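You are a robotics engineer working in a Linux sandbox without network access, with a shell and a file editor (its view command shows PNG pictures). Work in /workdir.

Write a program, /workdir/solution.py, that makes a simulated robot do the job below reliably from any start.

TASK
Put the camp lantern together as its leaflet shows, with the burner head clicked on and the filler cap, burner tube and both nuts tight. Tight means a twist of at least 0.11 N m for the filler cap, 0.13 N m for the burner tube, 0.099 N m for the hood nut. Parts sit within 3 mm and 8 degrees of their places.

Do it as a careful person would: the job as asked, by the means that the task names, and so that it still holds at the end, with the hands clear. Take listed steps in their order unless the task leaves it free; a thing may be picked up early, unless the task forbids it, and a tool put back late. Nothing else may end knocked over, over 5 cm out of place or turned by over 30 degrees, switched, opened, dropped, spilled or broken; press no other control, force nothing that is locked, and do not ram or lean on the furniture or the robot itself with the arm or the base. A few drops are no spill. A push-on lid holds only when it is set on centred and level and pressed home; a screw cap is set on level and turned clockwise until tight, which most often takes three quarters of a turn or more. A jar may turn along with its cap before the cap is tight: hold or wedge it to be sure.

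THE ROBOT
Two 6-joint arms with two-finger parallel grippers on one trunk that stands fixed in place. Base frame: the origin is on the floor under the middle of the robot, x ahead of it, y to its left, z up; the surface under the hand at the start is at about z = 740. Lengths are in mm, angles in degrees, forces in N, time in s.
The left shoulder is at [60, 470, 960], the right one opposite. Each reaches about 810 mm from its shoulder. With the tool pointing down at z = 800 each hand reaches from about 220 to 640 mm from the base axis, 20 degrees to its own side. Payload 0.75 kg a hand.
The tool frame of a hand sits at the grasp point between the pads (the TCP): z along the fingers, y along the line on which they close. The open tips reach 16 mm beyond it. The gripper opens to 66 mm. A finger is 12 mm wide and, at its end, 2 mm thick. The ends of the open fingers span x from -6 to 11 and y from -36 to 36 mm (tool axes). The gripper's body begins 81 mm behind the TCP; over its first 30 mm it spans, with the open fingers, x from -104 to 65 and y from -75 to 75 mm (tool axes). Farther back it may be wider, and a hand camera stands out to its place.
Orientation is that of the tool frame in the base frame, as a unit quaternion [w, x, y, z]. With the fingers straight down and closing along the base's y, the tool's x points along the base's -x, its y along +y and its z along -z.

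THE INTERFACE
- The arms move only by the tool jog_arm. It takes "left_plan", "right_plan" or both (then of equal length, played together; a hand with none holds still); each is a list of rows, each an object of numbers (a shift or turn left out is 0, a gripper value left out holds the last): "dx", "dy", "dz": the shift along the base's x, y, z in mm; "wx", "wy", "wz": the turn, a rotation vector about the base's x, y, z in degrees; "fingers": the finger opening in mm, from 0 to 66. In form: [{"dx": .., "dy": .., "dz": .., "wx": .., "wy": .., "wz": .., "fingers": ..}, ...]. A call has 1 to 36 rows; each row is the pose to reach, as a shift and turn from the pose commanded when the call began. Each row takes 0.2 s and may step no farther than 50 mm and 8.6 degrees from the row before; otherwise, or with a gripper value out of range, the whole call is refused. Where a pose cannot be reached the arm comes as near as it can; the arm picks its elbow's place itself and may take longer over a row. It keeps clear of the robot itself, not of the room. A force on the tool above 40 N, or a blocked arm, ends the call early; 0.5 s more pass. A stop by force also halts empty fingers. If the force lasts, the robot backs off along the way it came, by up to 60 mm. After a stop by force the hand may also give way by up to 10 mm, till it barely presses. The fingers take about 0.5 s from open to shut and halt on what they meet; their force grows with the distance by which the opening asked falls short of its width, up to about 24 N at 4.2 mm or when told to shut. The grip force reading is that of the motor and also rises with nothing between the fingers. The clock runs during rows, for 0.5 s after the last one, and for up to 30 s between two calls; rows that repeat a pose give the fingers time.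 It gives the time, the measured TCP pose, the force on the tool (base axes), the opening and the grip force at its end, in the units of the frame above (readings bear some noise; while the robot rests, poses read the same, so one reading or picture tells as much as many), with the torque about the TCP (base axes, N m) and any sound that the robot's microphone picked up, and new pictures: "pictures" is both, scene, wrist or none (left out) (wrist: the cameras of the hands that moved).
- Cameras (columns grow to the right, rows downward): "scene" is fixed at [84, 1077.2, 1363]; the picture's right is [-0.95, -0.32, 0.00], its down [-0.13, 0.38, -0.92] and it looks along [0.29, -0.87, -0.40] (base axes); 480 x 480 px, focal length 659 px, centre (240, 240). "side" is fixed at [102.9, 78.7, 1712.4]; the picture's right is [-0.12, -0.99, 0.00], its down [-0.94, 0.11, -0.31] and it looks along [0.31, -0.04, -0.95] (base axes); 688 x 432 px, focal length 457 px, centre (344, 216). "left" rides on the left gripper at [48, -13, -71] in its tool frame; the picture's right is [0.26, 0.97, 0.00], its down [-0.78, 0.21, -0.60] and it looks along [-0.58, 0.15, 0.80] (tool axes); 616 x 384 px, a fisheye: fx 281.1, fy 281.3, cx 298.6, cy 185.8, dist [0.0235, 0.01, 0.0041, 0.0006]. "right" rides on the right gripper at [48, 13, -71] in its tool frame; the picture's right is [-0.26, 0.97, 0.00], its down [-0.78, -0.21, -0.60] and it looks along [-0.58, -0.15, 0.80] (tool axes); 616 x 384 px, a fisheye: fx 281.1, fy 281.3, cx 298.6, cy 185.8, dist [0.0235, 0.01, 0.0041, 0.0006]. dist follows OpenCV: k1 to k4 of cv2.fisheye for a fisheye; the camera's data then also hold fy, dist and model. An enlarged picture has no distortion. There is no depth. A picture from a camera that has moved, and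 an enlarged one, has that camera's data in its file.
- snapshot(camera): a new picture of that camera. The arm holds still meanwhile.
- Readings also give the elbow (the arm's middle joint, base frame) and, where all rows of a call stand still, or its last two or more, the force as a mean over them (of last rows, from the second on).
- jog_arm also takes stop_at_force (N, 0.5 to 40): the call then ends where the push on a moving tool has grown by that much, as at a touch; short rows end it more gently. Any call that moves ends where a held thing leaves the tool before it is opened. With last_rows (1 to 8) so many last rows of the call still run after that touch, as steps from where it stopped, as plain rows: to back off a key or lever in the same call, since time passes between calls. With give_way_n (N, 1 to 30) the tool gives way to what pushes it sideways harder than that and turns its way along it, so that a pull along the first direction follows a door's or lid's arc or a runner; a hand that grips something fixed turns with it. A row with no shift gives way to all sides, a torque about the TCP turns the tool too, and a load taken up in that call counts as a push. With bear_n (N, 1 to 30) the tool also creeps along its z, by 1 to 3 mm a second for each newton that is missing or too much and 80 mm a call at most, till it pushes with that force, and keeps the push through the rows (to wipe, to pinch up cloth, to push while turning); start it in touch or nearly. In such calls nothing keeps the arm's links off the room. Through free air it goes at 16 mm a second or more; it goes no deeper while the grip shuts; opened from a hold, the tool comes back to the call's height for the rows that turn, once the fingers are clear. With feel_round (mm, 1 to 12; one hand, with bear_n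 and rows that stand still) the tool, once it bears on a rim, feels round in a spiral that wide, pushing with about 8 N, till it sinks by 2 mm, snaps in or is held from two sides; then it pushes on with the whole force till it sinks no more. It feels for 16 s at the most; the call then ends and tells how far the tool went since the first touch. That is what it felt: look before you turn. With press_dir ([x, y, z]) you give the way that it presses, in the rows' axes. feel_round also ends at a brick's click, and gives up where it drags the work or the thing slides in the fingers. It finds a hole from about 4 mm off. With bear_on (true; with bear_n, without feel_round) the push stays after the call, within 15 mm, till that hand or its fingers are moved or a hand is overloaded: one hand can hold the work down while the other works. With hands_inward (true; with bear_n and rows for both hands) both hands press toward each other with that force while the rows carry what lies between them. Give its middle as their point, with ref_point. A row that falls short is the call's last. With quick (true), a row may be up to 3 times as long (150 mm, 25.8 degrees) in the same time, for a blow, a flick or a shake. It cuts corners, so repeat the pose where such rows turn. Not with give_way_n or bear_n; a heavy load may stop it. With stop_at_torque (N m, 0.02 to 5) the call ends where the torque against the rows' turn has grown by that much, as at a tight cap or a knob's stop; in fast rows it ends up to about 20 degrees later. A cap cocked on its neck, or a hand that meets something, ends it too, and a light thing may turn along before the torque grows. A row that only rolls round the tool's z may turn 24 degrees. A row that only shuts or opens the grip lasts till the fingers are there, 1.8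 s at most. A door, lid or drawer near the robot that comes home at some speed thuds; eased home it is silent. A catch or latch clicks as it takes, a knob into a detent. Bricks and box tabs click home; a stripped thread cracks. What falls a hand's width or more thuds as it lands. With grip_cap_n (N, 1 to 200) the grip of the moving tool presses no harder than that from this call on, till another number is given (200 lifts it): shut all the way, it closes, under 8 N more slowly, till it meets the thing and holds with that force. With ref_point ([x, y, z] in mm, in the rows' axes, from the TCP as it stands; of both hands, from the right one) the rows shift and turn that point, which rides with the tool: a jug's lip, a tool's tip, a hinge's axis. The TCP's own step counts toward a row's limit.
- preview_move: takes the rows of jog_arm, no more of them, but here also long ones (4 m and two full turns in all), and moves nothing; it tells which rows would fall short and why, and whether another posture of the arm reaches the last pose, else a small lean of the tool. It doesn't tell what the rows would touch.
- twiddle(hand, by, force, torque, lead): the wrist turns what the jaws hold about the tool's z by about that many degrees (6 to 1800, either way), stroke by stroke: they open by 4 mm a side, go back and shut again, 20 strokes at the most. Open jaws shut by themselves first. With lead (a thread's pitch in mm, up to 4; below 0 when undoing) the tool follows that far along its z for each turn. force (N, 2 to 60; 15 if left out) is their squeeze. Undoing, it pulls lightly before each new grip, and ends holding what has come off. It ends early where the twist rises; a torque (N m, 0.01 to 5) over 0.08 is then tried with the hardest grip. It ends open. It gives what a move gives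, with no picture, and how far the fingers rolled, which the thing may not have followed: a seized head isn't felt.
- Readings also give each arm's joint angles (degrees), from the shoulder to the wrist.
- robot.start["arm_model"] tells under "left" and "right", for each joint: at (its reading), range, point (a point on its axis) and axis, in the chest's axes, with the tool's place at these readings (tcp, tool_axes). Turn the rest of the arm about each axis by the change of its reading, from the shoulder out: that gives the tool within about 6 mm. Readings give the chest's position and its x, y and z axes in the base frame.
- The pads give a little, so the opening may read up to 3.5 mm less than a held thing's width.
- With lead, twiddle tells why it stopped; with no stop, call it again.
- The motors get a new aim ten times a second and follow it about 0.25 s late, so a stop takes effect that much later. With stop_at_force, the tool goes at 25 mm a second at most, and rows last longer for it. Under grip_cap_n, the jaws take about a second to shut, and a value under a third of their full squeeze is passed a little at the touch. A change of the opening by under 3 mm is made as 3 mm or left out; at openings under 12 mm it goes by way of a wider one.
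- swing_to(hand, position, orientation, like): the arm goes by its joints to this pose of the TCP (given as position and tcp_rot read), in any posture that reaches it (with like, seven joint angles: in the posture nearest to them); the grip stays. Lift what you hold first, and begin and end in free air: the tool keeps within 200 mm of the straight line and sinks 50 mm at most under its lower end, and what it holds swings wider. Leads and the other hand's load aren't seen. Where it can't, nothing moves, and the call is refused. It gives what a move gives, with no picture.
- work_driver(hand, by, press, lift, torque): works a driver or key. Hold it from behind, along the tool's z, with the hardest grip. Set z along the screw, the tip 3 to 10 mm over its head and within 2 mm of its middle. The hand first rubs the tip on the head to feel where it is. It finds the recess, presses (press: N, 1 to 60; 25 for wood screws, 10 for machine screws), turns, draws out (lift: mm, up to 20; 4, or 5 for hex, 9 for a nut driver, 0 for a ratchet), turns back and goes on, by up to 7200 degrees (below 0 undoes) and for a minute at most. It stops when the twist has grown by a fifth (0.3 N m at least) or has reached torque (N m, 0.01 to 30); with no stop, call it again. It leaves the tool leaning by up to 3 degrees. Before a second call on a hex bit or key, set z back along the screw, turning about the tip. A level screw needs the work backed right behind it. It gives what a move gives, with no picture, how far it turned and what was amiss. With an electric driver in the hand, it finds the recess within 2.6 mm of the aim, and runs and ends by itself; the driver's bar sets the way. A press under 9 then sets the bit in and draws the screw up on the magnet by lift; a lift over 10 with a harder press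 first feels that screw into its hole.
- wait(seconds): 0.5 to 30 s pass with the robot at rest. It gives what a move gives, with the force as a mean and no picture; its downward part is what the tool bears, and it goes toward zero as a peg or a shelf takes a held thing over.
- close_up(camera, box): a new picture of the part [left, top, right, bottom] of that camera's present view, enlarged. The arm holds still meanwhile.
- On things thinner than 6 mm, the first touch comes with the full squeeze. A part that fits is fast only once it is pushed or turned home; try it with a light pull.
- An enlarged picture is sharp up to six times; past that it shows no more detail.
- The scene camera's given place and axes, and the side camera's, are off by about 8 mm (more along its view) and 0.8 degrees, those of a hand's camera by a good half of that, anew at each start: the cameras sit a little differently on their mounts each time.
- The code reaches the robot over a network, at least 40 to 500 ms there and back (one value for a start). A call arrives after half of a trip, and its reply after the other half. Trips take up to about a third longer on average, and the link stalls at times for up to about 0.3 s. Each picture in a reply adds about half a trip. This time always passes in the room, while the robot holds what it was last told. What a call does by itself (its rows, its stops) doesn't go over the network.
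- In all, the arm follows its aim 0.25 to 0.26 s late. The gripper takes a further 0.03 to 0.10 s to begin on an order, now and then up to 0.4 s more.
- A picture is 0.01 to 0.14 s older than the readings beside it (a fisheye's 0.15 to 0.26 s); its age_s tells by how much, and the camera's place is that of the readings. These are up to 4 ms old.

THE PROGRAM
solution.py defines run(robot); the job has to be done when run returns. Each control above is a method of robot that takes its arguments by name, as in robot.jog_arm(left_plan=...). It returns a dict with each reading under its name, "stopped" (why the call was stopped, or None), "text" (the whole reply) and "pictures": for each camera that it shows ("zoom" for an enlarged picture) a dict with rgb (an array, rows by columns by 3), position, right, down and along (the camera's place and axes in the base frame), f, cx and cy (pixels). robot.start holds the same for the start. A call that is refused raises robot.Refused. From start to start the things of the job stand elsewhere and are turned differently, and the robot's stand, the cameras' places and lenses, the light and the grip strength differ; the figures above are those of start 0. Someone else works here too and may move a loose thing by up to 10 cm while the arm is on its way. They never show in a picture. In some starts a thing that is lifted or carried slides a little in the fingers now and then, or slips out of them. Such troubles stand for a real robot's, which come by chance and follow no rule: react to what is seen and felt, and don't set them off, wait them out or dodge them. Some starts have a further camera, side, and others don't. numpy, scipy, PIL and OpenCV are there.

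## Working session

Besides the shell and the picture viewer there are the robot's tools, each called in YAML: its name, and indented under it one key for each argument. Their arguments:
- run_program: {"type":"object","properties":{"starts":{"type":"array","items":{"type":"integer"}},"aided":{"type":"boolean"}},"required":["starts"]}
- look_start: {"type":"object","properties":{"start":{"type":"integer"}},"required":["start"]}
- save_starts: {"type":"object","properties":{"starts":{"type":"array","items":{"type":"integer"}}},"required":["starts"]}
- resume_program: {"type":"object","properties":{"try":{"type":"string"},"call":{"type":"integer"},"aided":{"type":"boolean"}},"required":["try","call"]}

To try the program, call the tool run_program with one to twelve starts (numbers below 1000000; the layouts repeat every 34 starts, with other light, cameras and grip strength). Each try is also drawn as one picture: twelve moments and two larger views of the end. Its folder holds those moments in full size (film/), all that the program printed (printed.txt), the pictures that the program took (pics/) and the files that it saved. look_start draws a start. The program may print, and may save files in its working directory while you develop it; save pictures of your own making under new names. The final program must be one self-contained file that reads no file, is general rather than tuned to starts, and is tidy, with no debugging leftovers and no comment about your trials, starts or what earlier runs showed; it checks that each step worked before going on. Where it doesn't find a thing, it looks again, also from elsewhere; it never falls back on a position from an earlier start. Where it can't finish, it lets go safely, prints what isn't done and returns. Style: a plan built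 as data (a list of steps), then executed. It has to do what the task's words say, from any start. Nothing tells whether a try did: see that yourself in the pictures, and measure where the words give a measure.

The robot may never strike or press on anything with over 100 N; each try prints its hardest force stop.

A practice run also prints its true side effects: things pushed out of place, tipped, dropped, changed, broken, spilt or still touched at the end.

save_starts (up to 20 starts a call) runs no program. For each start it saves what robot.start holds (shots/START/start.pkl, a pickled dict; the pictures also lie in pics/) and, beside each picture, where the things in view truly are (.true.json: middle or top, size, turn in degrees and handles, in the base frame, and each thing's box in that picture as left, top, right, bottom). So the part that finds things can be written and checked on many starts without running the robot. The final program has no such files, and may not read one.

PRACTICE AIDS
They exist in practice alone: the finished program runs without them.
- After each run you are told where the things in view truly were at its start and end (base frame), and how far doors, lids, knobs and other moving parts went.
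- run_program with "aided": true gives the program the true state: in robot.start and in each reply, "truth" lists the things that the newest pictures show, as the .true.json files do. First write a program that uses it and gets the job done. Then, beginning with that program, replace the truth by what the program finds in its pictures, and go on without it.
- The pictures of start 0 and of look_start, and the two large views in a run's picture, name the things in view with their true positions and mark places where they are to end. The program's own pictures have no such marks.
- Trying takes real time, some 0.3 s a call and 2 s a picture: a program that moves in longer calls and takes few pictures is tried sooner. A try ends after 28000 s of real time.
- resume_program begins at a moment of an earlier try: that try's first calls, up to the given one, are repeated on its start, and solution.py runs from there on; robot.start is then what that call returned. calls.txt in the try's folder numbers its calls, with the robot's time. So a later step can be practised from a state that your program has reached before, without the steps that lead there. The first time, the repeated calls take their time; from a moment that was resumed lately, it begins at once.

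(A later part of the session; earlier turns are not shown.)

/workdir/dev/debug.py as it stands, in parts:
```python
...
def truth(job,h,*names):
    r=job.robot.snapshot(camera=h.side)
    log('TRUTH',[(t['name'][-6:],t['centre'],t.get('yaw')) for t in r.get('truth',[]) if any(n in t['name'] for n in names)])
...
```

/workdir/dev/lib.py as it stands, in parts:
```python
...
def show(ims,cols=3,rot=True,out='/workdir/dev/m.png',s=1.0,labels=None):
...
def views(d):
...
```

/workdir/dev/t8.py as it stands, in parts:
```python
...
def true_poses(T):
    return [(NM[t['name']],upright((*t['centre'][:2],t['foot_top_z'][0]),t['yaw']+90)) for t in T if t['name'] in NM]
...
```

```bash
cd /workdir; cat src/i_build.py; cat dev/debug.py dev/lib.py dev/p2.py dev/t_drop.py dev/sum.sh
```

```text
# ------------------------------------------------------ putting it together

# Offsets at which a part that stands on a rim is tried, in turn.
SEEK = [radius * spin("z", 360 * k / count)[:2, 0]
        for radius, count in ((0, 1), (1.2, 6), (2.3, 8)) for k in range(count)]


class Assembly(Bench):
    """The steps of the job.  Each goes on from the state that it finds."""

    def __init__(self, robot):
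        super().__init__(robot)
        self.tries, self.rehearsed = 0, None

    def holder(self, name):
        return next((hand for hand in self.hands if hand.holds == name), None)

    def place_of(self, name):
        return (self.scene.at("tank") @ self.scene.seat(name))[:2, 3]

    def fetch(self, name):
        """Takes a part in a grip in which it can be set on."""
        if self.holder(name) or name in self.scene.built:
            return
        choice = best_grip(self.scene, self.hands, name)
        if not choice:
            self.bring_near(name)
            choice = best_grip(self.scene, self.hands, name)
        if not choice:
            raise Trouble(f"no hand can take the {name} to its seat")
        hand, grip = choice
        if PARTS[name].blinds:
            self.rehearse(hand, name, grip)
        self.take(hand, name, grip)

    def best_seat(self, hand, name, grip):
        return max(ways_to_seat(self.scene, hand, name, grip), key=lambda way: way[0])[1]

    def over(self, seat, height):
        """The pose of a part whose foot is at a height over its seat on the tank."""
        return self.scene.at("tank") @ pose((0, 0, height - seat[2, 3])) @ seat

    def rehearse(self, hand, name, grip):
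        """Measures the rods with the empty hand, from where it will hold a part over them."""
        seat = self.best_seat(hand, name, grip)
        hand.grip(opening(name))
        for height in hover_of(name) + 20, PARTS[name].gates[0] + 8:
            self.travel(hand, self.over(seat, height) @ grip)
            self.see_again(hand, "tank", 15)
        self.see_rods(hand)
        self.rehearsed = hand.offsets, hand.doubt, hand.learnt_at

    def see_rods(self, hand):
        found = self.see_seat(hand, "frame")
        if found.share > 0.5:
            top = apply(found.at, (0, 0, 85))
            self.scene.built["frame"] = upright((*top[:2], PARTS["frame"].seat[2]), yaw_of(found.at))

    def feed(self, hand, name, gate):
        """Lowers the held part through a narrow place, feeling round if it stands on the rim."""
        place, through = self.place_of(name), gate - PARTS[name].depth
        if self.sink(hand, place, through):
            return True
        return any(self.lower(hand, place + offset, gate - 5.5) <= through
                   for offset in np.repeat(SEEK, 2, 0))

    def set_on(self, name):
        """Brings the held part over its seat and down onto it."""
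        scene, part, hand = self.scene, PARTS[name], self.holder(name)
        if name in scene.built:
            return
        if part.blinds:
            hand.offsets, hand.doubt, hand.learnt_at = self.rehearsed
        seat = self.best_seat(hand, name, inv(hand.held))
        askew = pose(turn=(0, 0, part.keyed * (0, 2.5, -2.5)[self.tries % 3]))

        def tool(height):
            return self.over(seat, height) @ askew @ inv(hand.held)

        self.travel(hand, tool(hover_of(name)))
        if not part.blinds:
            self.see_again(hand, "tank", 12)
        hand.snapped = False
        for gate in part.gates:
            self.see_load(hand)
            hand.line(tool(gate + 11), 6)
            if not part.blinds:
                self.look(hand, "tank", 3)
            hand.line(tool(gate + 5), 3)
            if not self.feed(hand, name, gate) and not part.clicks:
                raise Trouble(f"the {name} does not go in")
        rest = seat[2, 3] + (part.thread.travel if part.thread else 0)
        if self.height(hand) > rest + 12:
            hand.line(tool(rest + 5), 3, loaded=True)
        self.sink(hand, self.place_of(name), rest - 3)
        if part.clicks:
            self.click(hand, name)
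        self.see_load(hand)
        if self.height(hand) > rest + 4.5 or tilt_of(hand.tool @ hand.held) > 6:
            raise Trouble(f"the {name} does not go down")
        scene.built[name] = pose((0, 0, rest - seat[2, 3])) @ seat

    def click(self, hand, name):
        """Presses the held part down, harder and harder, till it is heard to snap home."""
        for force in (12, 16, 20, 24, 28, 32):
            if not hand.snapped:
                self.lower(hand, self.place_of(name), self.height(hand) - force / hand.STIFFNESS)
        if not hand.snapped:
            raise Trouble(f"the {name} does not click on")

    def turning_hand(self, name):
        """The hand that holds a part on the tank; it takes hold of it if none does."""
        if not self.holder(name):
            scene, grip = self.scene, grip_pose(name, 0, 0)
            _, seat, hand = max(((*way, hand) for hand in self.hands
                                 for way in ways_to_seat(scene, hand, name, grip)),
                                key=lambda way: way[0])
            scene.built[name] = pose((0, 0, scene.built[name][2, 3] - seat[2, 3])) @ seat
            self.reach_for(hand, name, grip)
            hand.holds, hand.held = name, inv(grip)
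        return self.holder(name)

    def regrip(self, hand, name, heading, by_sight):
        """Opens the fingers, turns them back to a heading and takes hold of the part again."""
        scene = self.scene

        def target():
            foot = upright(scene.at(name)[:3, 3], yaw_of(scene.at("tank")))
            return foot @ grip_pose(name, heading, 0)

        hand.grip(opening(name, 10))
        hand.holds = None
        hand.roll(hand.angles(target())[5] - hand.q[5])
        if by_sight:
            self.see_again(hand, "tank", 6)
        hand.alight(target(), TIPS)
        self.close_on(hand, name)
        hand.holds, hand.held = name, inv(hand.tool) @ scene.at(name)

    def screw(self, name, short=None):
        """Turns a part that is set on till it is tight, or so many degrees short of its seat:
        in long strokes at first, and then in short steps, with the tank pressed down, till it
        has resisted for several of them."""
        scene, part, hand = self.scene, PARTS[name], self.turning_hand(name)
        thread, pitch = part.thread, part.thread.travel / part.thread.turn
        first = 90 * np.sign(yaw_of(inv(scene.at("tank")) @ hand.tool)) + thread.stroke
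        left, unseen, room, excess = (scene.built[name][2, 3] - part.seat[2]) / pitch, np.inf, 0, 0
        while excess < 0.18 and (short is None or left > short + 1):
            if left < -thread.turn / 3:
                raise Trouble(f"the {name} does not get tight")
            if room < 5:
                by_sight = unseen > 80 or excess > 0
                self.regrip(hand, name, first, by_sight)
                unseen, room = 0 if by_sight else unseen, 2 * thread.stroke
            step = min(5 if excess > 0.01 else max(left - (short or 70), 12), room)
            hand.roll(step, 5 if step < 13 else 1)
            excess = max(excess + np.clip(hand.twist() - thread.tight - 0.01, -0.01, 0.07), 0)
            left, unseen, room = left - step, unseen + step, room - step
            scene.built[name][2, 3] = part.seat[2] + max(left, 0) * pitch
            self.trace(hand, name, thread.turn - left)
        if short is None:
            scene.built[name] = scene.seat(name)

    def run_down(self, name):
        """Turns a nut down to the hood; a single tight nut would lever the hood up."""
        self.screw(name, short=50)

    def trace(self, *a):
        pass

    def see_seat(self, hand, name):
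        """Measures how a part sits on the tank; gives the fit of its pose there."""
        scene, at = self.scene, self.scene.built[name]
        if not self.look(hand, "tank", 8, swing=10, unsure=name):
            raise Lost("tank")
        view = self.close_view(hand, name, apply(scene.at(name), skin_of(name)), 9)
        others = [scene.placed(n) for n in scene.names(name)]
        doubt = spread(0.6, 0.6, 4, 1.5, 1.5, 2 if PARTS[name].keyed else 0.1)
        found = fit(view, shape_of(name), scene.at(name), doubt, 6, others, middle_of(name))
        self.note("seat " + name, view, shape_of(name), others, found)
        found.at = inv(scene.at("tank")) @ found.at
        return found

    def check(self, name):
        """Lets go of a part and makes sure by sight that it sits where it belongs."""
        scene, hand = self.scene, self.holder(name)
        if hand:
            self.let_go(hand, name, 8)
        else:
            hand = self.left
        found = self.see_seat(hand, name)
        off = found.at[:3, 3] - scene.seat(name)[:3, 3]
        if found.share < 0.4 or norm(off[:2]) > 2.8 or abs(off[2]) > 2 or tilt_of(found.at) > 5:
            raise Trouble(f"the {name} does not sit in its place")
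        if PARTS[name].keyed:
            scene.built[name] = flat(found.at, PARTS[name].seat[2])
        if name == "tube":
            self.see_rods(hand)

    def get_free(self):
        """Takes the hands up, away from the work; they keep only what is loose."""
        for hand in self.hands:
            if not hand.resting:
                name = hand.holds
                if name in self.scene.built or name and hand.gap < PARTS[name].width - 4:
                    hand.holds = None
                if not hand.holds:
                    hand.grip(min(hand.gap + 10, 66))
                self.lift(hand, 40, 8)

    def recover(self, trouble):
        """Gets the hands free again and finds what is lost."""
        scene = self.scene
        self.get_free()
        if isinstance(trouble, Lost):
            self.find(["block" if trouble.args[0] in scene.pegged else trouble.args[0]])
        self.find([name for name in PARTS if name not in scene.names() and not self.holder(name)
                   and name not in scene.pegged])

    def put_back(self):
        """Stands a part that is still held where it was taken from."""
        self.get_free()
        for hand in self.hands:
            if hand.holds:
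                self.put_down(hand, hand.origin)

    def withdraw(self):
        for hand in self.hands:
            self.rest(hand)


# ---------------------------------------------------------------- the plan

PUT_ON = (Assembly.fetch, Assembly.set_on, Assembly.check)
SCREW_ON = (Assembly.fetch, Assembly.set_on, Assembly.screw, Assembly.check)
RUN_DOWN = (Assembly.fetch, Assembly.set_on, Assembly.run_down, Assembly.check)
TIGHTEN = (Assembly.screw, Assembly.check)

# What each step does, its actions, and the thing that they are done to.
PLAN = [
    ("find the parts", (Assembly.survey,)),
    ("slide the tank within reach", (Assembly.slide_tank,)),
    ("screw on the filler cap", SCREW_ON, "cap"),
    ("put in the pump plunger", PUT_ON, "plunger"),
    ("put on the collar", PUT_ON, "collar"),
    ("put on the frame", PUT_ON, "frame"),
    ("screw on the burner tube", SCREW_ON, "tube"),
    ("click on the burner head", PUT_ON, "head"),
    ("put on the mantle", PUT_ON, "mantle"),
    ("put on the globe", PUT_ON, "globe"),
    ("put on the hood", PUT_ON, "hood"),
    ("run down the first nut", RUN_DOWN, "nut 1"),
    ("screw on the second nut", SCREW_ON, "nut 2"),
    ("tighten the first nut", TIGHTEN, "nut 1"),
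    ("tighten the second nut", TIGHTEN, "nut 2"),
    ("take the hands away", (Assembly.withdraw,)),
]
GIVE_UP = [("put the part back", (Assembly.put_back,)), PLAN[-1]]


def carry_out(job, title, actions, *thing):
    """Does one step, with up to three more tries; tells whether it is done."""
    trouble = None
    for job.tries in range(4):
        try:
            if trouble:
                job.recover(trouble)
            for action in actions:
                action(job, *thing)
            return True
        except (Trouble, job.robot.Refused) as error:
            trouble = error
            print(f"{title}: {error}")
    return False


def run(robot):
    job = Assembly(robot)
    for k, step in enumerate(PLAN):
        if not carry_out(job, *step):
            print("Not done: " + "; ".join(title for title, *_ in PLAN[k:]))
            for rest in GIVE_UP:
                carry_out(job, *rest)
            return


# ---- dev only
import pickle as _pk, time as _tm, traceback as _tb
np.set_printoptions(suppress=True,linewidth=220,precision=2)
_LOG=open('out.txt','w'); _N=[0,0,0.0]; _FITS=[]
def log(*a): print(f'[{_N[0]} {_N[2]:.0f}s]',*a,file=_LOG,flush=True)
class Rec:
    def __init__(s,r): s.r=r; s.start=r.start; s.Refused=r.Refused
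    def __getattr__(s,n):
        def f(**k):
            _N[0]+=1
            try: out=getattr(s.r,n)(**k)
            except s.Refused as e: log('REFUSED',n,e); raise
            _N[2]=out.get('time',_N[2])
            if out.get('stopped'): log('stopped',n,out['stopped'])
            if 'heard' in (out.get('text') or ''): log('SOUND',[l for l in out['text'].split('\n') if 'heard' in l],[k for k in out if not k.startswith(('left','right','chest'))])
            open('replies.txt','a').write(f"--- {_N[0]} {n} { {a:(b if not a.endswith('plan') else len(b)) for a,b in k.items()} }\n{out.get('text')}\n")
            return out
        return f
def keep(tag,view,**k):
    """saves a picture with its camera for offline work"""
    d=dict(tag=tag,call=_N[0],png=cv2.imencode('.png',view.rgb)[1],f=view.f,centre=view.centre,dist=view.dist,at=view.at,tool=getattr(view,'tool',None),**k)
    _pk.dump(d,open('views.pkl','ab'))
def _note(self,tag,view,solids,others,found):
    t=Placed(solids,found.at); x,_,_=view.visible_edges(t,others,7.0); im=view.rgb.copy()
    for u in view.project(x): cv2.circle(im,(int(u[0]*8),int(u[1]*8)),7,(255,0,255),-1,cv2.LINE_AA,3)
    cv2.imwrite(f"v{_N[0]:04d}_{tag.replace(' ','_')}.jpg",im[::-1,::-1,::-1])
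    st=getattr(found,'step',None)
    log('look',tag,'share %.2f n %d'%(found.share,found.count),'at',found.at[:3,3],'%.1f'%yaw_of(found.at),'step',st if st is not None else '')
    keep(tag,view,found=found.at,share=found.share,gap=[h.gap for h in self.hands if norm(h.tool[:3,3]-view.tool[:3,3])<9][0],built=dict(self.scene.built),pegged=dict(self.scene.pegged),hands=[(h.q,h.offsets,h.holds,h.held) for h in self.hands])
Bench.note=_note
def _wrap(cls,name,after=None):
    old=getattr(cls,name)
    def f(self,*a,**k):
        r=old(self,*a,**k); after(self,r,*a,**k); return r
    setattr(cls,name,f)
_wrap(Hand,'find_fingers',lambda s,r:log('fingers',s.side,s.measured,s.mount[:3,3]))
_wrap(Hand,'learn',lambda s,r,f:log('   offsets',s.side,s.offsets,'at',r[:3,3]))
_wrap(Arm,'alight',lambda s,r,T,*a,**k:log('alight',*np.round(s.error(T,TIPS),1)))
_wrap(Hand,'grip',lambda s,r,g,**k:log('grip',g,'->',s.gap,s.reply[s.side+'_grip_force']))
_wrap(Bench,'see_load',lambda s,r,h:log('held',h.holds,apply(h.held,(0,0,PARTS[h.holds].tips)),h.held[:3,2]*57.3))
def save(job,tag):
    st=dict(scene=job.scene.__dict__,hands=[{k:v for k,v in h.__dict__.items() if k not in('robot','links','reply')}|{'links':h.links.__dict__} for h in job.hands],N=list(_N))
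    _pk.dump(st,open(f'ck_{tag}.pkl','wb')); log('CHECKPOINT',tag)
def restore(cls,robot,blob):
    import base64,zlib
    st=_pk.loads(zlib.decompress(base64.b64decode(blob)));job=cls.__new__(cls);job.robot=robot;job.scene=Scene();job.scene.__dict__=st['scene'];job.hands=[]
    for d in st['hands']:
        h=Hand.__new__(Hand);h.__dict__.update(d);h.links=Links.__new__(Links);h.links.__dict__=d['links'];h.robot=robot;h.reply={};job.hands.append(h)
    job.tries=0;job.left,job.right=job.hands;_N[:]=st['N'];return job
def state(job,h,tag=''):
    at=inv(job.scene.at('tank'))@h.tool@(h.held if h.held is not None else np.eye(4))
    log(tag,'foot',at[:3,3],'tilt',at[:2,2]*57.3,'yaw %.1f'%yaw_of(at),'F',h.force,'T',h.torque,'gap',h.gap,'lag',h.aim-h.q)
def shot(job,h,tag,r=45):
    v=h.zoom(apply(h.tool,np.array(box((-r,r),(-r,r),(16,)))*.7)); cv2.imwrite(f"v{_N[0]:04d}_{tag}.jpg",v.rgb[::-1,::-1,::-1])
def rel(job,h,tag=''):
    """pose of the load on the tank, by sight alone"""
    sc=job.scene; name=h.holds; names=job.group('tank')
    pts=np.vstack([apply(sc.at('tank'),skin_of('tank')),apply(h.tool@h.held,skin_of(name))])
    v=h.zoom(pts)
    sol=[Placed(shape_of(n),sc.on('tank',n)) for n in names]
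    t=fit(v,sol,sc.at('tank'),spread(4,4,3,1,1,3),6,h.load(),(0,0,60))
    axes=np.kron(np.eye(2),v.tool[:3,:3])
    p=fit(v,shape_of(name),v.tool@h.held,axes@spread(1.2,.4,2,1.5,2,1)@axes.T,4,(),(0,0,PARTS[name].tips))
    r=inv(t.at)@p.at
    log(tag,'SIGHT foot',r[:3,3],'tilt',r[:2,2]*57.3,'shares %.2f %.2f'%(t.share,p.share),'tank moved',change(sc.at('tank'),t.at,(0,0,60)),'slip',change(h.held,inv(v.tool)@p.at)[:3])
    im=v.rgb.copy()
    for th,o in((Placed(sol,t.at),h.load()),(Placed(shape_of(name),p.at),[])):
        for u in v.project(v.visible_edges(th,o,7.0)[0]): cv2.circle(im,(int(u[0]*8),int(u[1]*8)),7,(255,0,255),-1,cv2.LINE_AA,3)
    cv2.imwrite(f"v{_N[0]:04d}_rel.jpg",im[::-1,::-1,::-1])
    return r
def truth(job,h,*names):
    r=job.robot.snapshot(camera=h.side)
    log('TRUTH',[(t['name'][-6:],t['centre'],t.get('yaw')) for t in r.get('truth',[]) if any(n in t['name'] for n in names)])
def extra(r): log('  ',[l for l in r['text'].split('\n') if not l.startswith(('left_','right_','chest','time'))],r['stopped'])
def _lower(s,r,h,place,z):
    p=h.tool@h.held; log('   to %.1f -> %.1f'%(z,r),np.round(p[:2,3]-place,1),'tilt',np.round(p[:2,2]*57.3,1),'Fz',h.force[2])
_wrap(Bench,'lower',_lower)
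_wrap(Assembly,'see_seat',lambda s,r,h,n:log('SEAT',n,r.at[:3,3]-s.scene.seat(n)[:3,3],'tilt',r.at[:2,2]*57.3,'yaw %.1f'%yaw_of(r.at),'share %.2f'%r.share))
SHORT={'cap':'er cap','nut 1':'nut','nut 2':'nut','tank':'n tank'}
def _trace(s,h,name,turned):
    log('turned %.0f twist %.2f lag %.2f Fz %.1f'%(turned,h.twist(),h.aim[5]-h.q[5],h.force[2]),'tips',apply(inv(s.scene.at('tank'))@h.tool,(0,0,16.2))-s.scene.built[name][:3,3])
Assembly.trace=_trace
_fa=Arm.find_aim
def _find_aim(s,*a):
    t,b=s.tracked,s.aim.copy(); _fa(s,*a)
    if not t and len(a[2])==6: log('   untracked aim off',s.aim-b,'sag',s.sag)
Arm.find_aim=_find_aim
_carry=carry_out
def carry_out(job,title,actions,*thing):
    log('=========',title); save(job,('t' if 'tighten' in title else '')+(thing or (title.split()[0],))[0].replace(' ',''))
    return _carry(job,title,actions,*thing)
_rec=Assembly.recover
def _recover(s,t):
    log('TROUBLE',repr(t),'|',' < '.join(f.name for f in _tb.extract_tb(t.__traceback__)[::-1] if f.name!='f'))
    for h in s.hands:
        if not h.resting:
            log('   ',h.side,h.holds,'gap',h.gap,'at',h.tool[:3,3]); cv2.imwrite(f"v{_N[0]:04d}_trouble.jpg",h.snapshot().rgb[::-1,::-1,::-1])
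    _rec(s,t)
Assembly.recover=_recover
_wrap(Bench,'move',lambda s,r,n,h,g,at:log('MOVED',n,h.side,at[:2,3]))
_take=Bench.take
def _take2(s,h,n,g): log('take',n,h.side,'lean %.0f'%(180-tilt_of(g)),'at',s.scene.at(n)[:2,3]); _take(s,h,n,g)
Bench.take=_take2
_run=run
def run(robot):
    robot=Rec(robot)
    try:
        if 'BLOB' not in globals(): return _run(robot)
        job=restore(Assembly,robot,BLOB)
        for step in PLAN[FIRST:LAST]:
            if not carry_out(job,*step): break
        job.withdraw()
    except Exception: log(_tb.format_exc()); print(_tb.format_exc()[-200:])
    finally: log('END')
import sys,pickle,json,glob,os
sys.path.insert(0,'/workdir/dev')
for _f in sorted(glob.glob('/workdir/src/*.py')): exec(compile(open(_f).read(),_f,'exec'))
np.set_printoptions(suppress=True,linewidth=200,precision=2)
def load(run):
    d=glob.glob(f'/workdir/runs/{run:03d}_*')[0]
    L=pickle.load(open(d+'/log.pkl','rb'))
    for l in L:
        if 'png' in l: l['pic']['rgb']=cv2.imdecode(l['png'],1)
    return L
def draw(p,things,others=(),sp=5.0,z=1,cols=((255,0,255),(0,255,255),(255,255,0),(0,255,0)),crop=None,gain=1.0):
    im=cv2.resize((p.rgb*float(gain)).clip(0,255).astype('u1'),None,fx=z,fy=z,interpolation=cv2.INTER_CUBIC)
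    for i,t in enumerate(things):
        x,_,_=p.visible_edges(t,[o for o in list(things)+list(others) if o is not t],sp)
        for u in (p.project(x)+.5)*z-.5: cv2.circle(im,(int(u[0]*8),int(u[1]*8)),5,cols[i%len(cols)],-1,cv2.LINE_AA,3)
    if crop is not None: im=im[int(crop[1]*z):int(crop[3]*z),int(crop[0]*z):int(crop[2]*z)]
    return im
def show(ims,cols=3,rot=True,out='/workdir/dev/m.png',s=1.0,labels=None):
    h=max(i.shape[0] for i in ims);w=max(i.shape[1] for i in ims)
    M=np.zeros((h*((len(ims)+cols-1)//cols),w*cols,3),'u1')
    for k,i in enumerate(ims):
        i=np.ascontiguousarray(i[::-1,::-1] if rot else i)
        if labels: cv2.putText(i,str(labels[k]),(4,22),0,0.7,(255,255,0),2)
        M[k//cols*h:k//cols*h+i.shape[0],k%cols*w:k%cols*w+i.shape[1]]=i
    if s!=1: M=cv2.resize(M,None,fx=s,fy=s,interpolation=cv2.INTER_AREA)
    cv2.imwrite(out,M[...,::-1])
def rays(p,uv):
    uv=np.asarray(uv,float)
    return unit(np.concatenate([(uv-p.centre)/p.f,np.ones(uv.shape[:-1]+(1,))],-1))@p.at[:3,:3].T
def views(d):
    out=[]
    d='/workdir/runs/'+d.split('runs/')[-1] if isinstance(d,str) else glob.glob(f'/workdir/runs/{d:03d}_*')[0]
    f=open(d+'/views.pkl','rb')
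    while True:
        try: v=pickle.load(f)
        except EOFError: break
        p=Picture(dict(rgb=cv2.imdecode(v['png'],1),f=v['f'][0],fy=v['f'][1],cx=v['centre'][0]+.5,cy=v['centre'][1]+.5,dist=v['dist']),v['at'])
        p.__dict__.update({k:x for k,x in v.items() if k not in('png','f','centre','dist','at')})
        if 'gap' in v: p.screens=[Placed(finger_bodies(v['gap']),v['tool'])]
        out.append(p)
    return out
class _R:
    start={}
def job_of(run,tag):
    st=pickle.load(open(f'/workdir/runs/{run}/ck_{tag}.pkl','rb'))
    job=Assembly.__new__(Assembly);job.scene=Scene();job.scene.__dict__.update(st['scene']);job.hands=[]
    for d in st['hands']:
        h=Hand.__new__(Hand);h.__dict__.update(d);h.links=Links.__new__(Links);h.links.__dict__=d['links'];job.hands.append(h)
    job.left,job.right=job.hands;return job
from s1 import *
import time
class R: pass
class Dry(Assembly):
    def move(s,name,hand,grip,at): s.out+=f' MOVE {name}:{hand.side[0]}{180-tilt_of(grip):.0f}->{at[:2,3].astype(int)}'; s.scene.put(name,at)
def mk(s,noise,rng):
    r=R();r.start=start(s);j=Dry(r);sc=j.scene;j.out=''
    for n,a in true_poses(truth(s)):
        if n=='tank' or n in('block','collar','frame','mantle','globe','hood'): sc.loose[n]=pose((*rng.normal(0,noise,2),0))@a
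    for h in j.hands: h.offsets=rng.normal(0,noise/6,6)*(.3,.3,.5,1,.5,1)
    sc.back=sc.points()[:,0].max()+15
    return j
if __name__=='__main__':
  noise=float(sys.argv[1]);rng=np.random.default_rng(int(sys.argv[2]))
  for s in [int(a) for a in sys.argv[3:]] or range(34):
    t=time.time();j=mk(s,noise,rng);sc,H=j.scene,j.hands
    try:
        way,TURN,block=tank_way(sc,*H)
        j.out=f"{s} {way[-1].astype(int)} {TURN:.0f}"
        for n in block: j.put_aside(n,way)
        w=[max(ways_to_take(sc,h,'tank'),default=None) for h in H]
        if not any(w): j.out+=' TANK NONE'
        sc.loose['tank']=upright((*way[-1],740),TURN)
        for n in list(PARTS)[1:]:
            b=best_grip(sc,H,n)
            if b is None: j.bring_near(n); b=best_grip(sc,H,n)
            ln=180-tilt_of(b[1]);v=max(v for v,_ in ways_to_seat(sc,b[0],n,b[1]))
            if ln>32 or v<20: j.out+=f" {n}:{b[0].side[0]}{ln:.0f}"+(f'({v:.0f})' if v<20 else '')
            sc.remove(n); sc.built[n]=pose(PARTS[n].seat)
    except Trouble as e: j.out+=f' FAIL {e}'
    print(j.out,'%.0fs'%(time.time()-t),flush=True)

# ---- dev: how do parts land?
import zlib as _zl
_SEED=_zl.crc32(b'x')
class Dropper:
    def __init__(s,r): s.r=r; s.start=r.start; s.Refused=r.Refused; s.frac=None
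    def __getattr__(s,n): return getattr(s.r,n)
    def jog_arm(s,**k):
        if s.frac is not None:
            rows=k.get('left_plan') or k.get('right_plan')
            for row in rows[min(int(s.frac*len(rows)),len(rows)-1):]: row['fingers']=s.gap
            s.frac=None
        return s.r.jog_arm(**k)
def run(robot):
    rng=np.random.default_rng(_zl.crc32(np.asarray(robot.start['pictures']['left']['rgb']).tobytes()))
    robot=Dropper(Rec(robot))
    try:
        job=Assembly(robot); sc=job.scene
        for step in PLAN[:2]: carry_out(job,*step)
        for name in ['cap','plunger','tube','head','nut 1','nut 2','frame','collar','mantle','hood','globe']:
            try:
                if PARTS[name].framed: sc.built['frame']=pose(PARTS['frame'].seat)
                ch=best_grip(sc,job.hands,name)
                if not ch: log('no grip',name); sc.built.pop('frame',None); continue
                hand,grip=ch; seat=job.best_seat(hand,name,grip); sc.built.pop('frame',None)
                job.take(hand,name,grip)
                robot.frac,robot.gap=rng.uniform(0.05,0.9),min(hand.gap+9,66)
                log('DROP',name,robot.frac)
                job.travel(hand,job.over(seat,hover_of(name))@inv(hand.held))
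                hand.holds=None
            except Trouble as e:
                log('TROUBLE',name,repr(e)); sc.built.pop('frame',None); robot.frac=None
                for h in job.hands: h.holds=None
                job.get_free()
        done=set()
        for k,lookout in enumerate(LOOKOUTS):
            for hand in job.hands:
                job.travel(hand,mirrored(hand,*lookout)); hand.grip(66)
                hand.read(robot.wait(seconds=0.5)); r=robot.snapshot(camera=hand.side); v=hand.picture(r['pictures'][hand.side])
                tr=r.get('truth',[]); keep('wide',v,gap=hand.gap,truth=tr,side=hand.side,loose=dict(sc.loose),q=hand.q,offsets=hand.offsets,doubt=hand.doubt)
                for t in tr:
                    c=np.array(t['centre'],float); key=(t['name'],tuple(np.round(c/9)))
                    if any(w in t['name'] for w in ('plate','block','n tank','leaflet')) or c[2]<700: continue
                    if norm(c-v.eye)>400 or v.shows(c[None]+np.array(box((-12,12),(-12,12),(0,))))<.9 or (key,1) in done: continue
                    done.add((key,int((key,0) in done)))
                    m=28+max(t.get('size',[30]))/2
                    z=hand.zoom(c+np.array(box((-m,m),(-m,m),(0,)))*.8); keep('zoom',z,gap=hand.gap,thing=t,side=hand.side,q=hand.q,offsets=hand.offsets,doubt=hand.doubt)
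        job.withdraw()
    except Exception: log(_tb.format_exc()); print(_tb.format_exc()[-300:])
    finally: log('END')
#!/bin/bash
# sum.sh RUN : one-paragraph summary of each start
for d in /workdir/runs/$1*; do echo "## $(basename $d) $(grep -e '=====' $d/out.txt | tail -1 | sed 's/=========//') | $(tail -1 $d/out.txt)"; grep -e TROUBLE -e Error -e REFUSED -e MOVED -e 'SOUND' $d/out.txt | grep -v 'heard: snap' | sed 's/  */ /g; s/\[ /[/g; s/ \]/]/g; s/; the commanded pose is now the measured one//; s/< carry_out//; s/^\[\([0-9]*\) [0-9]*s\]/\1/; s/TROUBLE //' | cut -c1-${2:-150} | head -${3:-8}; done
```

```bash
cd /workdir/dev; cat s1.py | head -40; cat > e1.py <<'E'
from lib import *
V=[v for v in views('039_start127') if v.tag=='wide']
print([(t['name'],t['centre'],t.get('tilt')) for t in V[0].truth])
show([v.rgb for v in V[:6]],2,s=0.9)
E
python3 e1.py
```

```text
from lib import *
from layouts import truth,start
from t8 import true_poses,tool
import time
def allviews():
    for s in (0,5,19,23,26,28):
        for v in views(f'/workdir/runs/015_start{s}'): yield s,v
def startviews():
    for s in range(34):
        S=start(s)
        for h in('left','right'):
            d=S['pictures'][h];T=tool(S,h);p=Picture(d,camera_pose(d),[Placed(finger_bodies(66),T)]);p.tag=h;p.tool=T;p.gap=66
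            yield s,p
def aligned(s,p):
    tp=true_poses(truth(s));O=pose((450,0,750))
    sol=[Placed(SHAPES[n],inv(O)@a) for n,a in tp if n!='globe']
    D=spread(20,20,8,3,3,3)
    f=fit([p],sol,O,D,search=40);f=fit([p],sol,f.at,D)
    return [(n,f.at@inv(O)@a) for n,a in tp],f.share
if __name__=='__main__':
    C={}
    for s,p in list(allviews())[::2]+list(startviews()):
        tp,sh=aligned(s,p)
        if sh<.5: continue
        L=np.log(p.rgb.astype('f4')+6)
        g=np.mgrid[300:700:10,-300:300:10,740:741].reshape(3,-1).T*1.;g=g[p.holds(p.project(g))];g=g[~p.screens[0].hides(g,p.eye)]
        F=lambda c:np.stack([c.mean(-1),c[...,0]-c[...,1],c[...,2]-c[...,1]],-1)
        c=F(p.colours(p.project(g),L));t=np.median(c,0)
        C.setdefault('table',[]).append(t);C.setdefault('tablemad',[]).append(np.median(abs(c-t),0))
        for n,a in tp:
            P={'tank':[(30*np.cos(k),30*np.sin(k),52) for k in range(6)],'hood':[(30*np.cos(k),30*np.sin(k),3) for k in range(6)],'frame':[(20*np.cos(k),20*np.sin(k),4) for k in range(6)],'block':[(0,y,27) for y in(-60,-30,0,30,60)],'collar':[(0,0,14),(10,0,14),(0,10,14),(0,-10,14)],'mantle':[(0,0,14),(0,0,18)],'cap':[(0,0,14),(5,0,14),(-5,0,14)],'tube':[(0,0,14),(0,0,20),(0,0,10)],'head':[(0,0,14),(4,0,14),(-4,0,14)],'plunger':[(0,0,48),(0,0,44)],'nut':[(5,0,21),(-5,0,21),(0,5,21),(0,-5,21)]}.get(n)
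            if P is None: continue
            P=apply(a,P)
            if not p.holds(p.project(P)).all() or p.screens[0].hides(P,p.eye).any(): continue
            C.setdefault(n,[]).append(np.median(F(p.colours(p.project(P),L)),0)-t)
    for n,v in C.items(): print(n,len(v),*np.percentile(v,[3,20,50,80,97],axis=0).T)
[('pump plunger', [335.0, 72.0, 748.0], 84), ('slotted collar', [514.0, 115.0, 754.0], 0), ('lantern frame', [341.0, -110.0, 782.0], 0), ('hard mantle', [474.0, 61.0, 754.0], 0), ('glass globe', [362.0, -173.0, 769.0], 90), ('lantern hood', [418.0, 4.0, 748.0], 0), ('filler cap', [280.0, -29.0, 804.0], 0), ('burner tube', [565.0, -111.0, 749.0], 90), ('burner head', [330.0, 25.0, 799.0], 0), ('hood nut', [372.0, 69.0, 748.0], 90), ('hood nut', [426.0, 131.0, 777.0], 0), ('drilled parts block', [399.0, 164.0, 757.0], 0), ('lantern tank', [287.0, 12.0, 789.0], 0), ('friction plate', [510.0, -388.0, 754.0], 0), ('long plate rest', [510.0, -460.0, 746.0], 0), ('friction plate', [510.0, -532.0, 754.0], 0)]
```

View /workdir/dev/m.png

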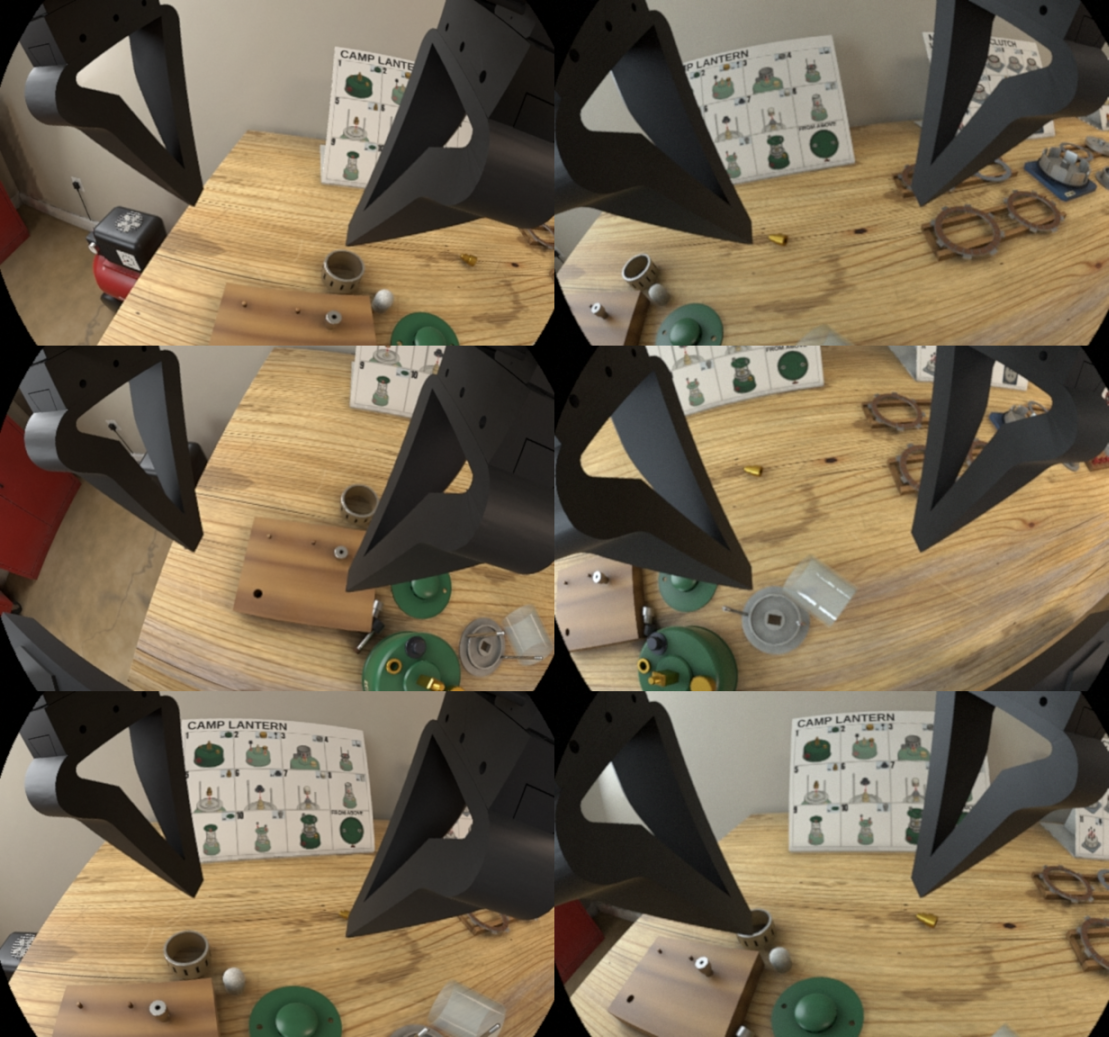

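```bash
cd /workdir; grep -l "left the tool" runs/*/out.txt | while read f; do echo "## $f"; grep -B4 -A3 -m1 "left the tool" $f | cut -c1-170; done | head -80; cd dev; cat > e2.py <<'E'
from s1 import *
import collections
P=collections.defaultdict(list)
for s in range(34):
    for n,a in true_poses(truth(s)): P[n].append(a[:2,3])
for n,v in P.items(): print(n,np.min(v,0),np.max(v,0))
print([ (t['name'],t['centre']) for t in truth(3) if 'leaf' in t['name'] or 'plate' in t['name']])
C=collections.defaultdict(list)
for s in range(122,130):
    T={}
    for v in views(f'039_start{s}'):
        if v.tag=='wide':
            for t in v.truth: T[(t['name'],tuple(np.round(np.array(t['centre'])/15)))]=t
    for t in T.values():
        if not any(w in t['name'] for w in ('plate','block','n tank','leaflet')): C[t['name']].append(f"{t.get('tilt')}@{t['centre'][2]:.0f}")
for n,v in C.items(): print(n,*v)
E
python3 e2.py
```

```text
## runs/034_start1/out.txt
  File "solution.py", line 1338, in close_on
    raise Trouble(f"the fingers closed to {hand.gap:.0f} mm on the {name}")
<run_path>.Trouble: the fingers closed to 12 mm on the nut 1

[1195 1569s] stopped jog_arm stopped in row 5 (left hand): the held thing left the tool; the commanded pose is now the measured one
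[1195 1569s] ========= nut 2
[1195 1569s] grip left lean 0.0
[1196 1570s] grip 32 -> 32.0 0.0
## runs/036_start23/out.txt
[1065 1692s] turned 1810 twist 0.35 lag 3.23 Fz 13.4 tips [ 2.74 -0.81  0.57]
[1066 1694s] grip 27.7 -> 27.6 0.0
[1069 1698s] look tank share 0.76 n 423 at [322.78  62.91 740.06] -97.0 step [  1.88  -5.04   0.06   0.04   0.   -20.68]
[1069 1698s]    offsets left [-1.01  0.58 -1.26  1.79 -0.09 -2.74] at [322.81  62.84 740.  ]
[1070 1701s] stopped jog_arm stopped in row 4 (left hand): the held thing left the tool; the commanded pose is now the measured one
[1070 1701s] TROUBLE Trouble('stopped in row 4 (left hand): the held thing left the tool; the commanded pose is now the measured one') | send < follow < line < alight < r
[1070 1701s]     left None gap 26.8 at [319.23  63.17 854.13]
[1073 1704s] grip 36.8 -> 36.8 0.1
## runs/037_start107/out.txt
[389 630s] alight [ 0.6  0.5 -0.5] [-0.   0.  -0.2]
[390 632s] grip 0 -> 52.6 33.0
[393 636s] look held collar share 0.85 n 754 at [406.98 282.84 766.79] -20.1 step 
[393 636s] held collar [-0.22  0.09 16.43] [  0.07  -0.01 -57.3 ]
[394 640s] stopped jog_arm stopped in row 8 (left hand): the held thing left the tool; the commanded pose is now the measured one
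[394 640s] TROUBLE Trouble('stopped in row 8 (left hand): the held thing left the tool; the commanded pose is now the measured one') | send < follow < fly < travel < set_
[394 640s]     left collar gap 0.0 at [417.6  278.09 903.26]
[397 643s] grip 10.0 -> 10.1 0.1
## runs/038_start111/out.txt
[390 556s] look frame share 0.80 n 900 at [469.54 -98.14 739.8 ] 0.3 step [-0.42  1.29 -0.2   0.01  0.08  0.02]
[390 556s]    offsets right [ 0.35 -0.3   0.5  -0.85 -1.83  0.39] at [469.38 -98.41 740.  ]
[393 562s] alight [-0.3 -0.7 -1.3] [-0.   0.1  0. ]
[394 564s] grip 0 -> 24.4 32.9
[395 566s] stopped jog_arm stopped in row 7 (right hand): the held thing left the tool; the commanded pose is now the measured one
[395 566s] TROUBLE Trouble('stopped in row 7 (right hand): the held thing left the tool; the commanded pose is now the measured one') | send < follow < lift < take < _tak
[395 566s]     right frame gap 0.0 at [472.46 -98.3  787.38]
[398 569s] grip 10.0 -> 9.9 0.1
## runs/038_start115/out.txt
[1195 1864s]    to 159.5 -> 165.2 [ 2.7 -1.2] tilt [0.9 0.2] Fz 7.6
[1196 1865s]    to 159.5 -> 165.1 [ 2.8 -1.1] tilt [0.9 0.2] Fz 6.4
[1196 1865s] ========= put the part back
[1196 1865s] CHECKPOINT put
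[1198 1873s] stopped jog_arm stopped in row 21 (right hand): the held thing left the tool; the commanded pose is now the measured one
[1198 1873s] SOUND ['heard: thud'] ['stopped', 'text', 'time', 'heard', 'stopped in row 21 (right hand)', 'pictures']
[1198 1873s] TROUBLE Trouble('stopped in row 21 (right hand): the held thing left the tool; the commanded pose is now the measured one') | send < follow < fly < travel < 
[1198 1873s]     right hood gap 0.0 at [ 619.5  -153.58  843.33]
plunger [300. 153.] [511. 335.]
collar [503. 122.] [711. 329.]
frame [ 338. -151.] [547.   2.]
mantle [525.  40.] [697. 224.]
globe [ 428. -306.] [624. -97.]
hood [ 544. -225.] [682. -84.]
cap [305.  95.] [510. 277.]
tube [303.  38.] [520. 219.]
head [378.  40.] [595. 217.]
nut [373.  98.] [587. 333.]
block [343.  97.] [547. 276.]
tank [523.   0.] [623. 100.]
[('friction plate', [510.0, -388.0, 754.0])]
pump plunger 0@792 84@748 0@792 84@748 84@775 84@748 84@8 0@792
slotted collar 0@754 32@766 0@754 90@767 0@806 0@754 90@767 0@754
lantern frame 0@782 0@782 0@782 0@782 116@760 0@782 0@782 0@782
hard mantle 0@754 90@752 117@753 90@752 90@752 0@754 90@752 0@754
glass globe 87@770 90@769 3@776 0@774 0@774 90@769 0@774 12@782
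lantern hood 0@748 0@748 0@748 0@748 0@748 0@748 0@748 7@754
filler cap 0@747 180@799 0@774 0@774 180@747 0@804 0@774 30@791
burner tube 0@781 90@749 90@749 0@781 0@781 90@749 0@781 0@781
burner head 0@774 180@747 0@774 0@747 169@748 0@799 0@774 0@774
hood nut 0@750 90@748 90@748 0@777 0@777 0@777 0@777 0@777 0@777 0@750 90@748 0@777 82@800 90@775 90@775 180@750
```

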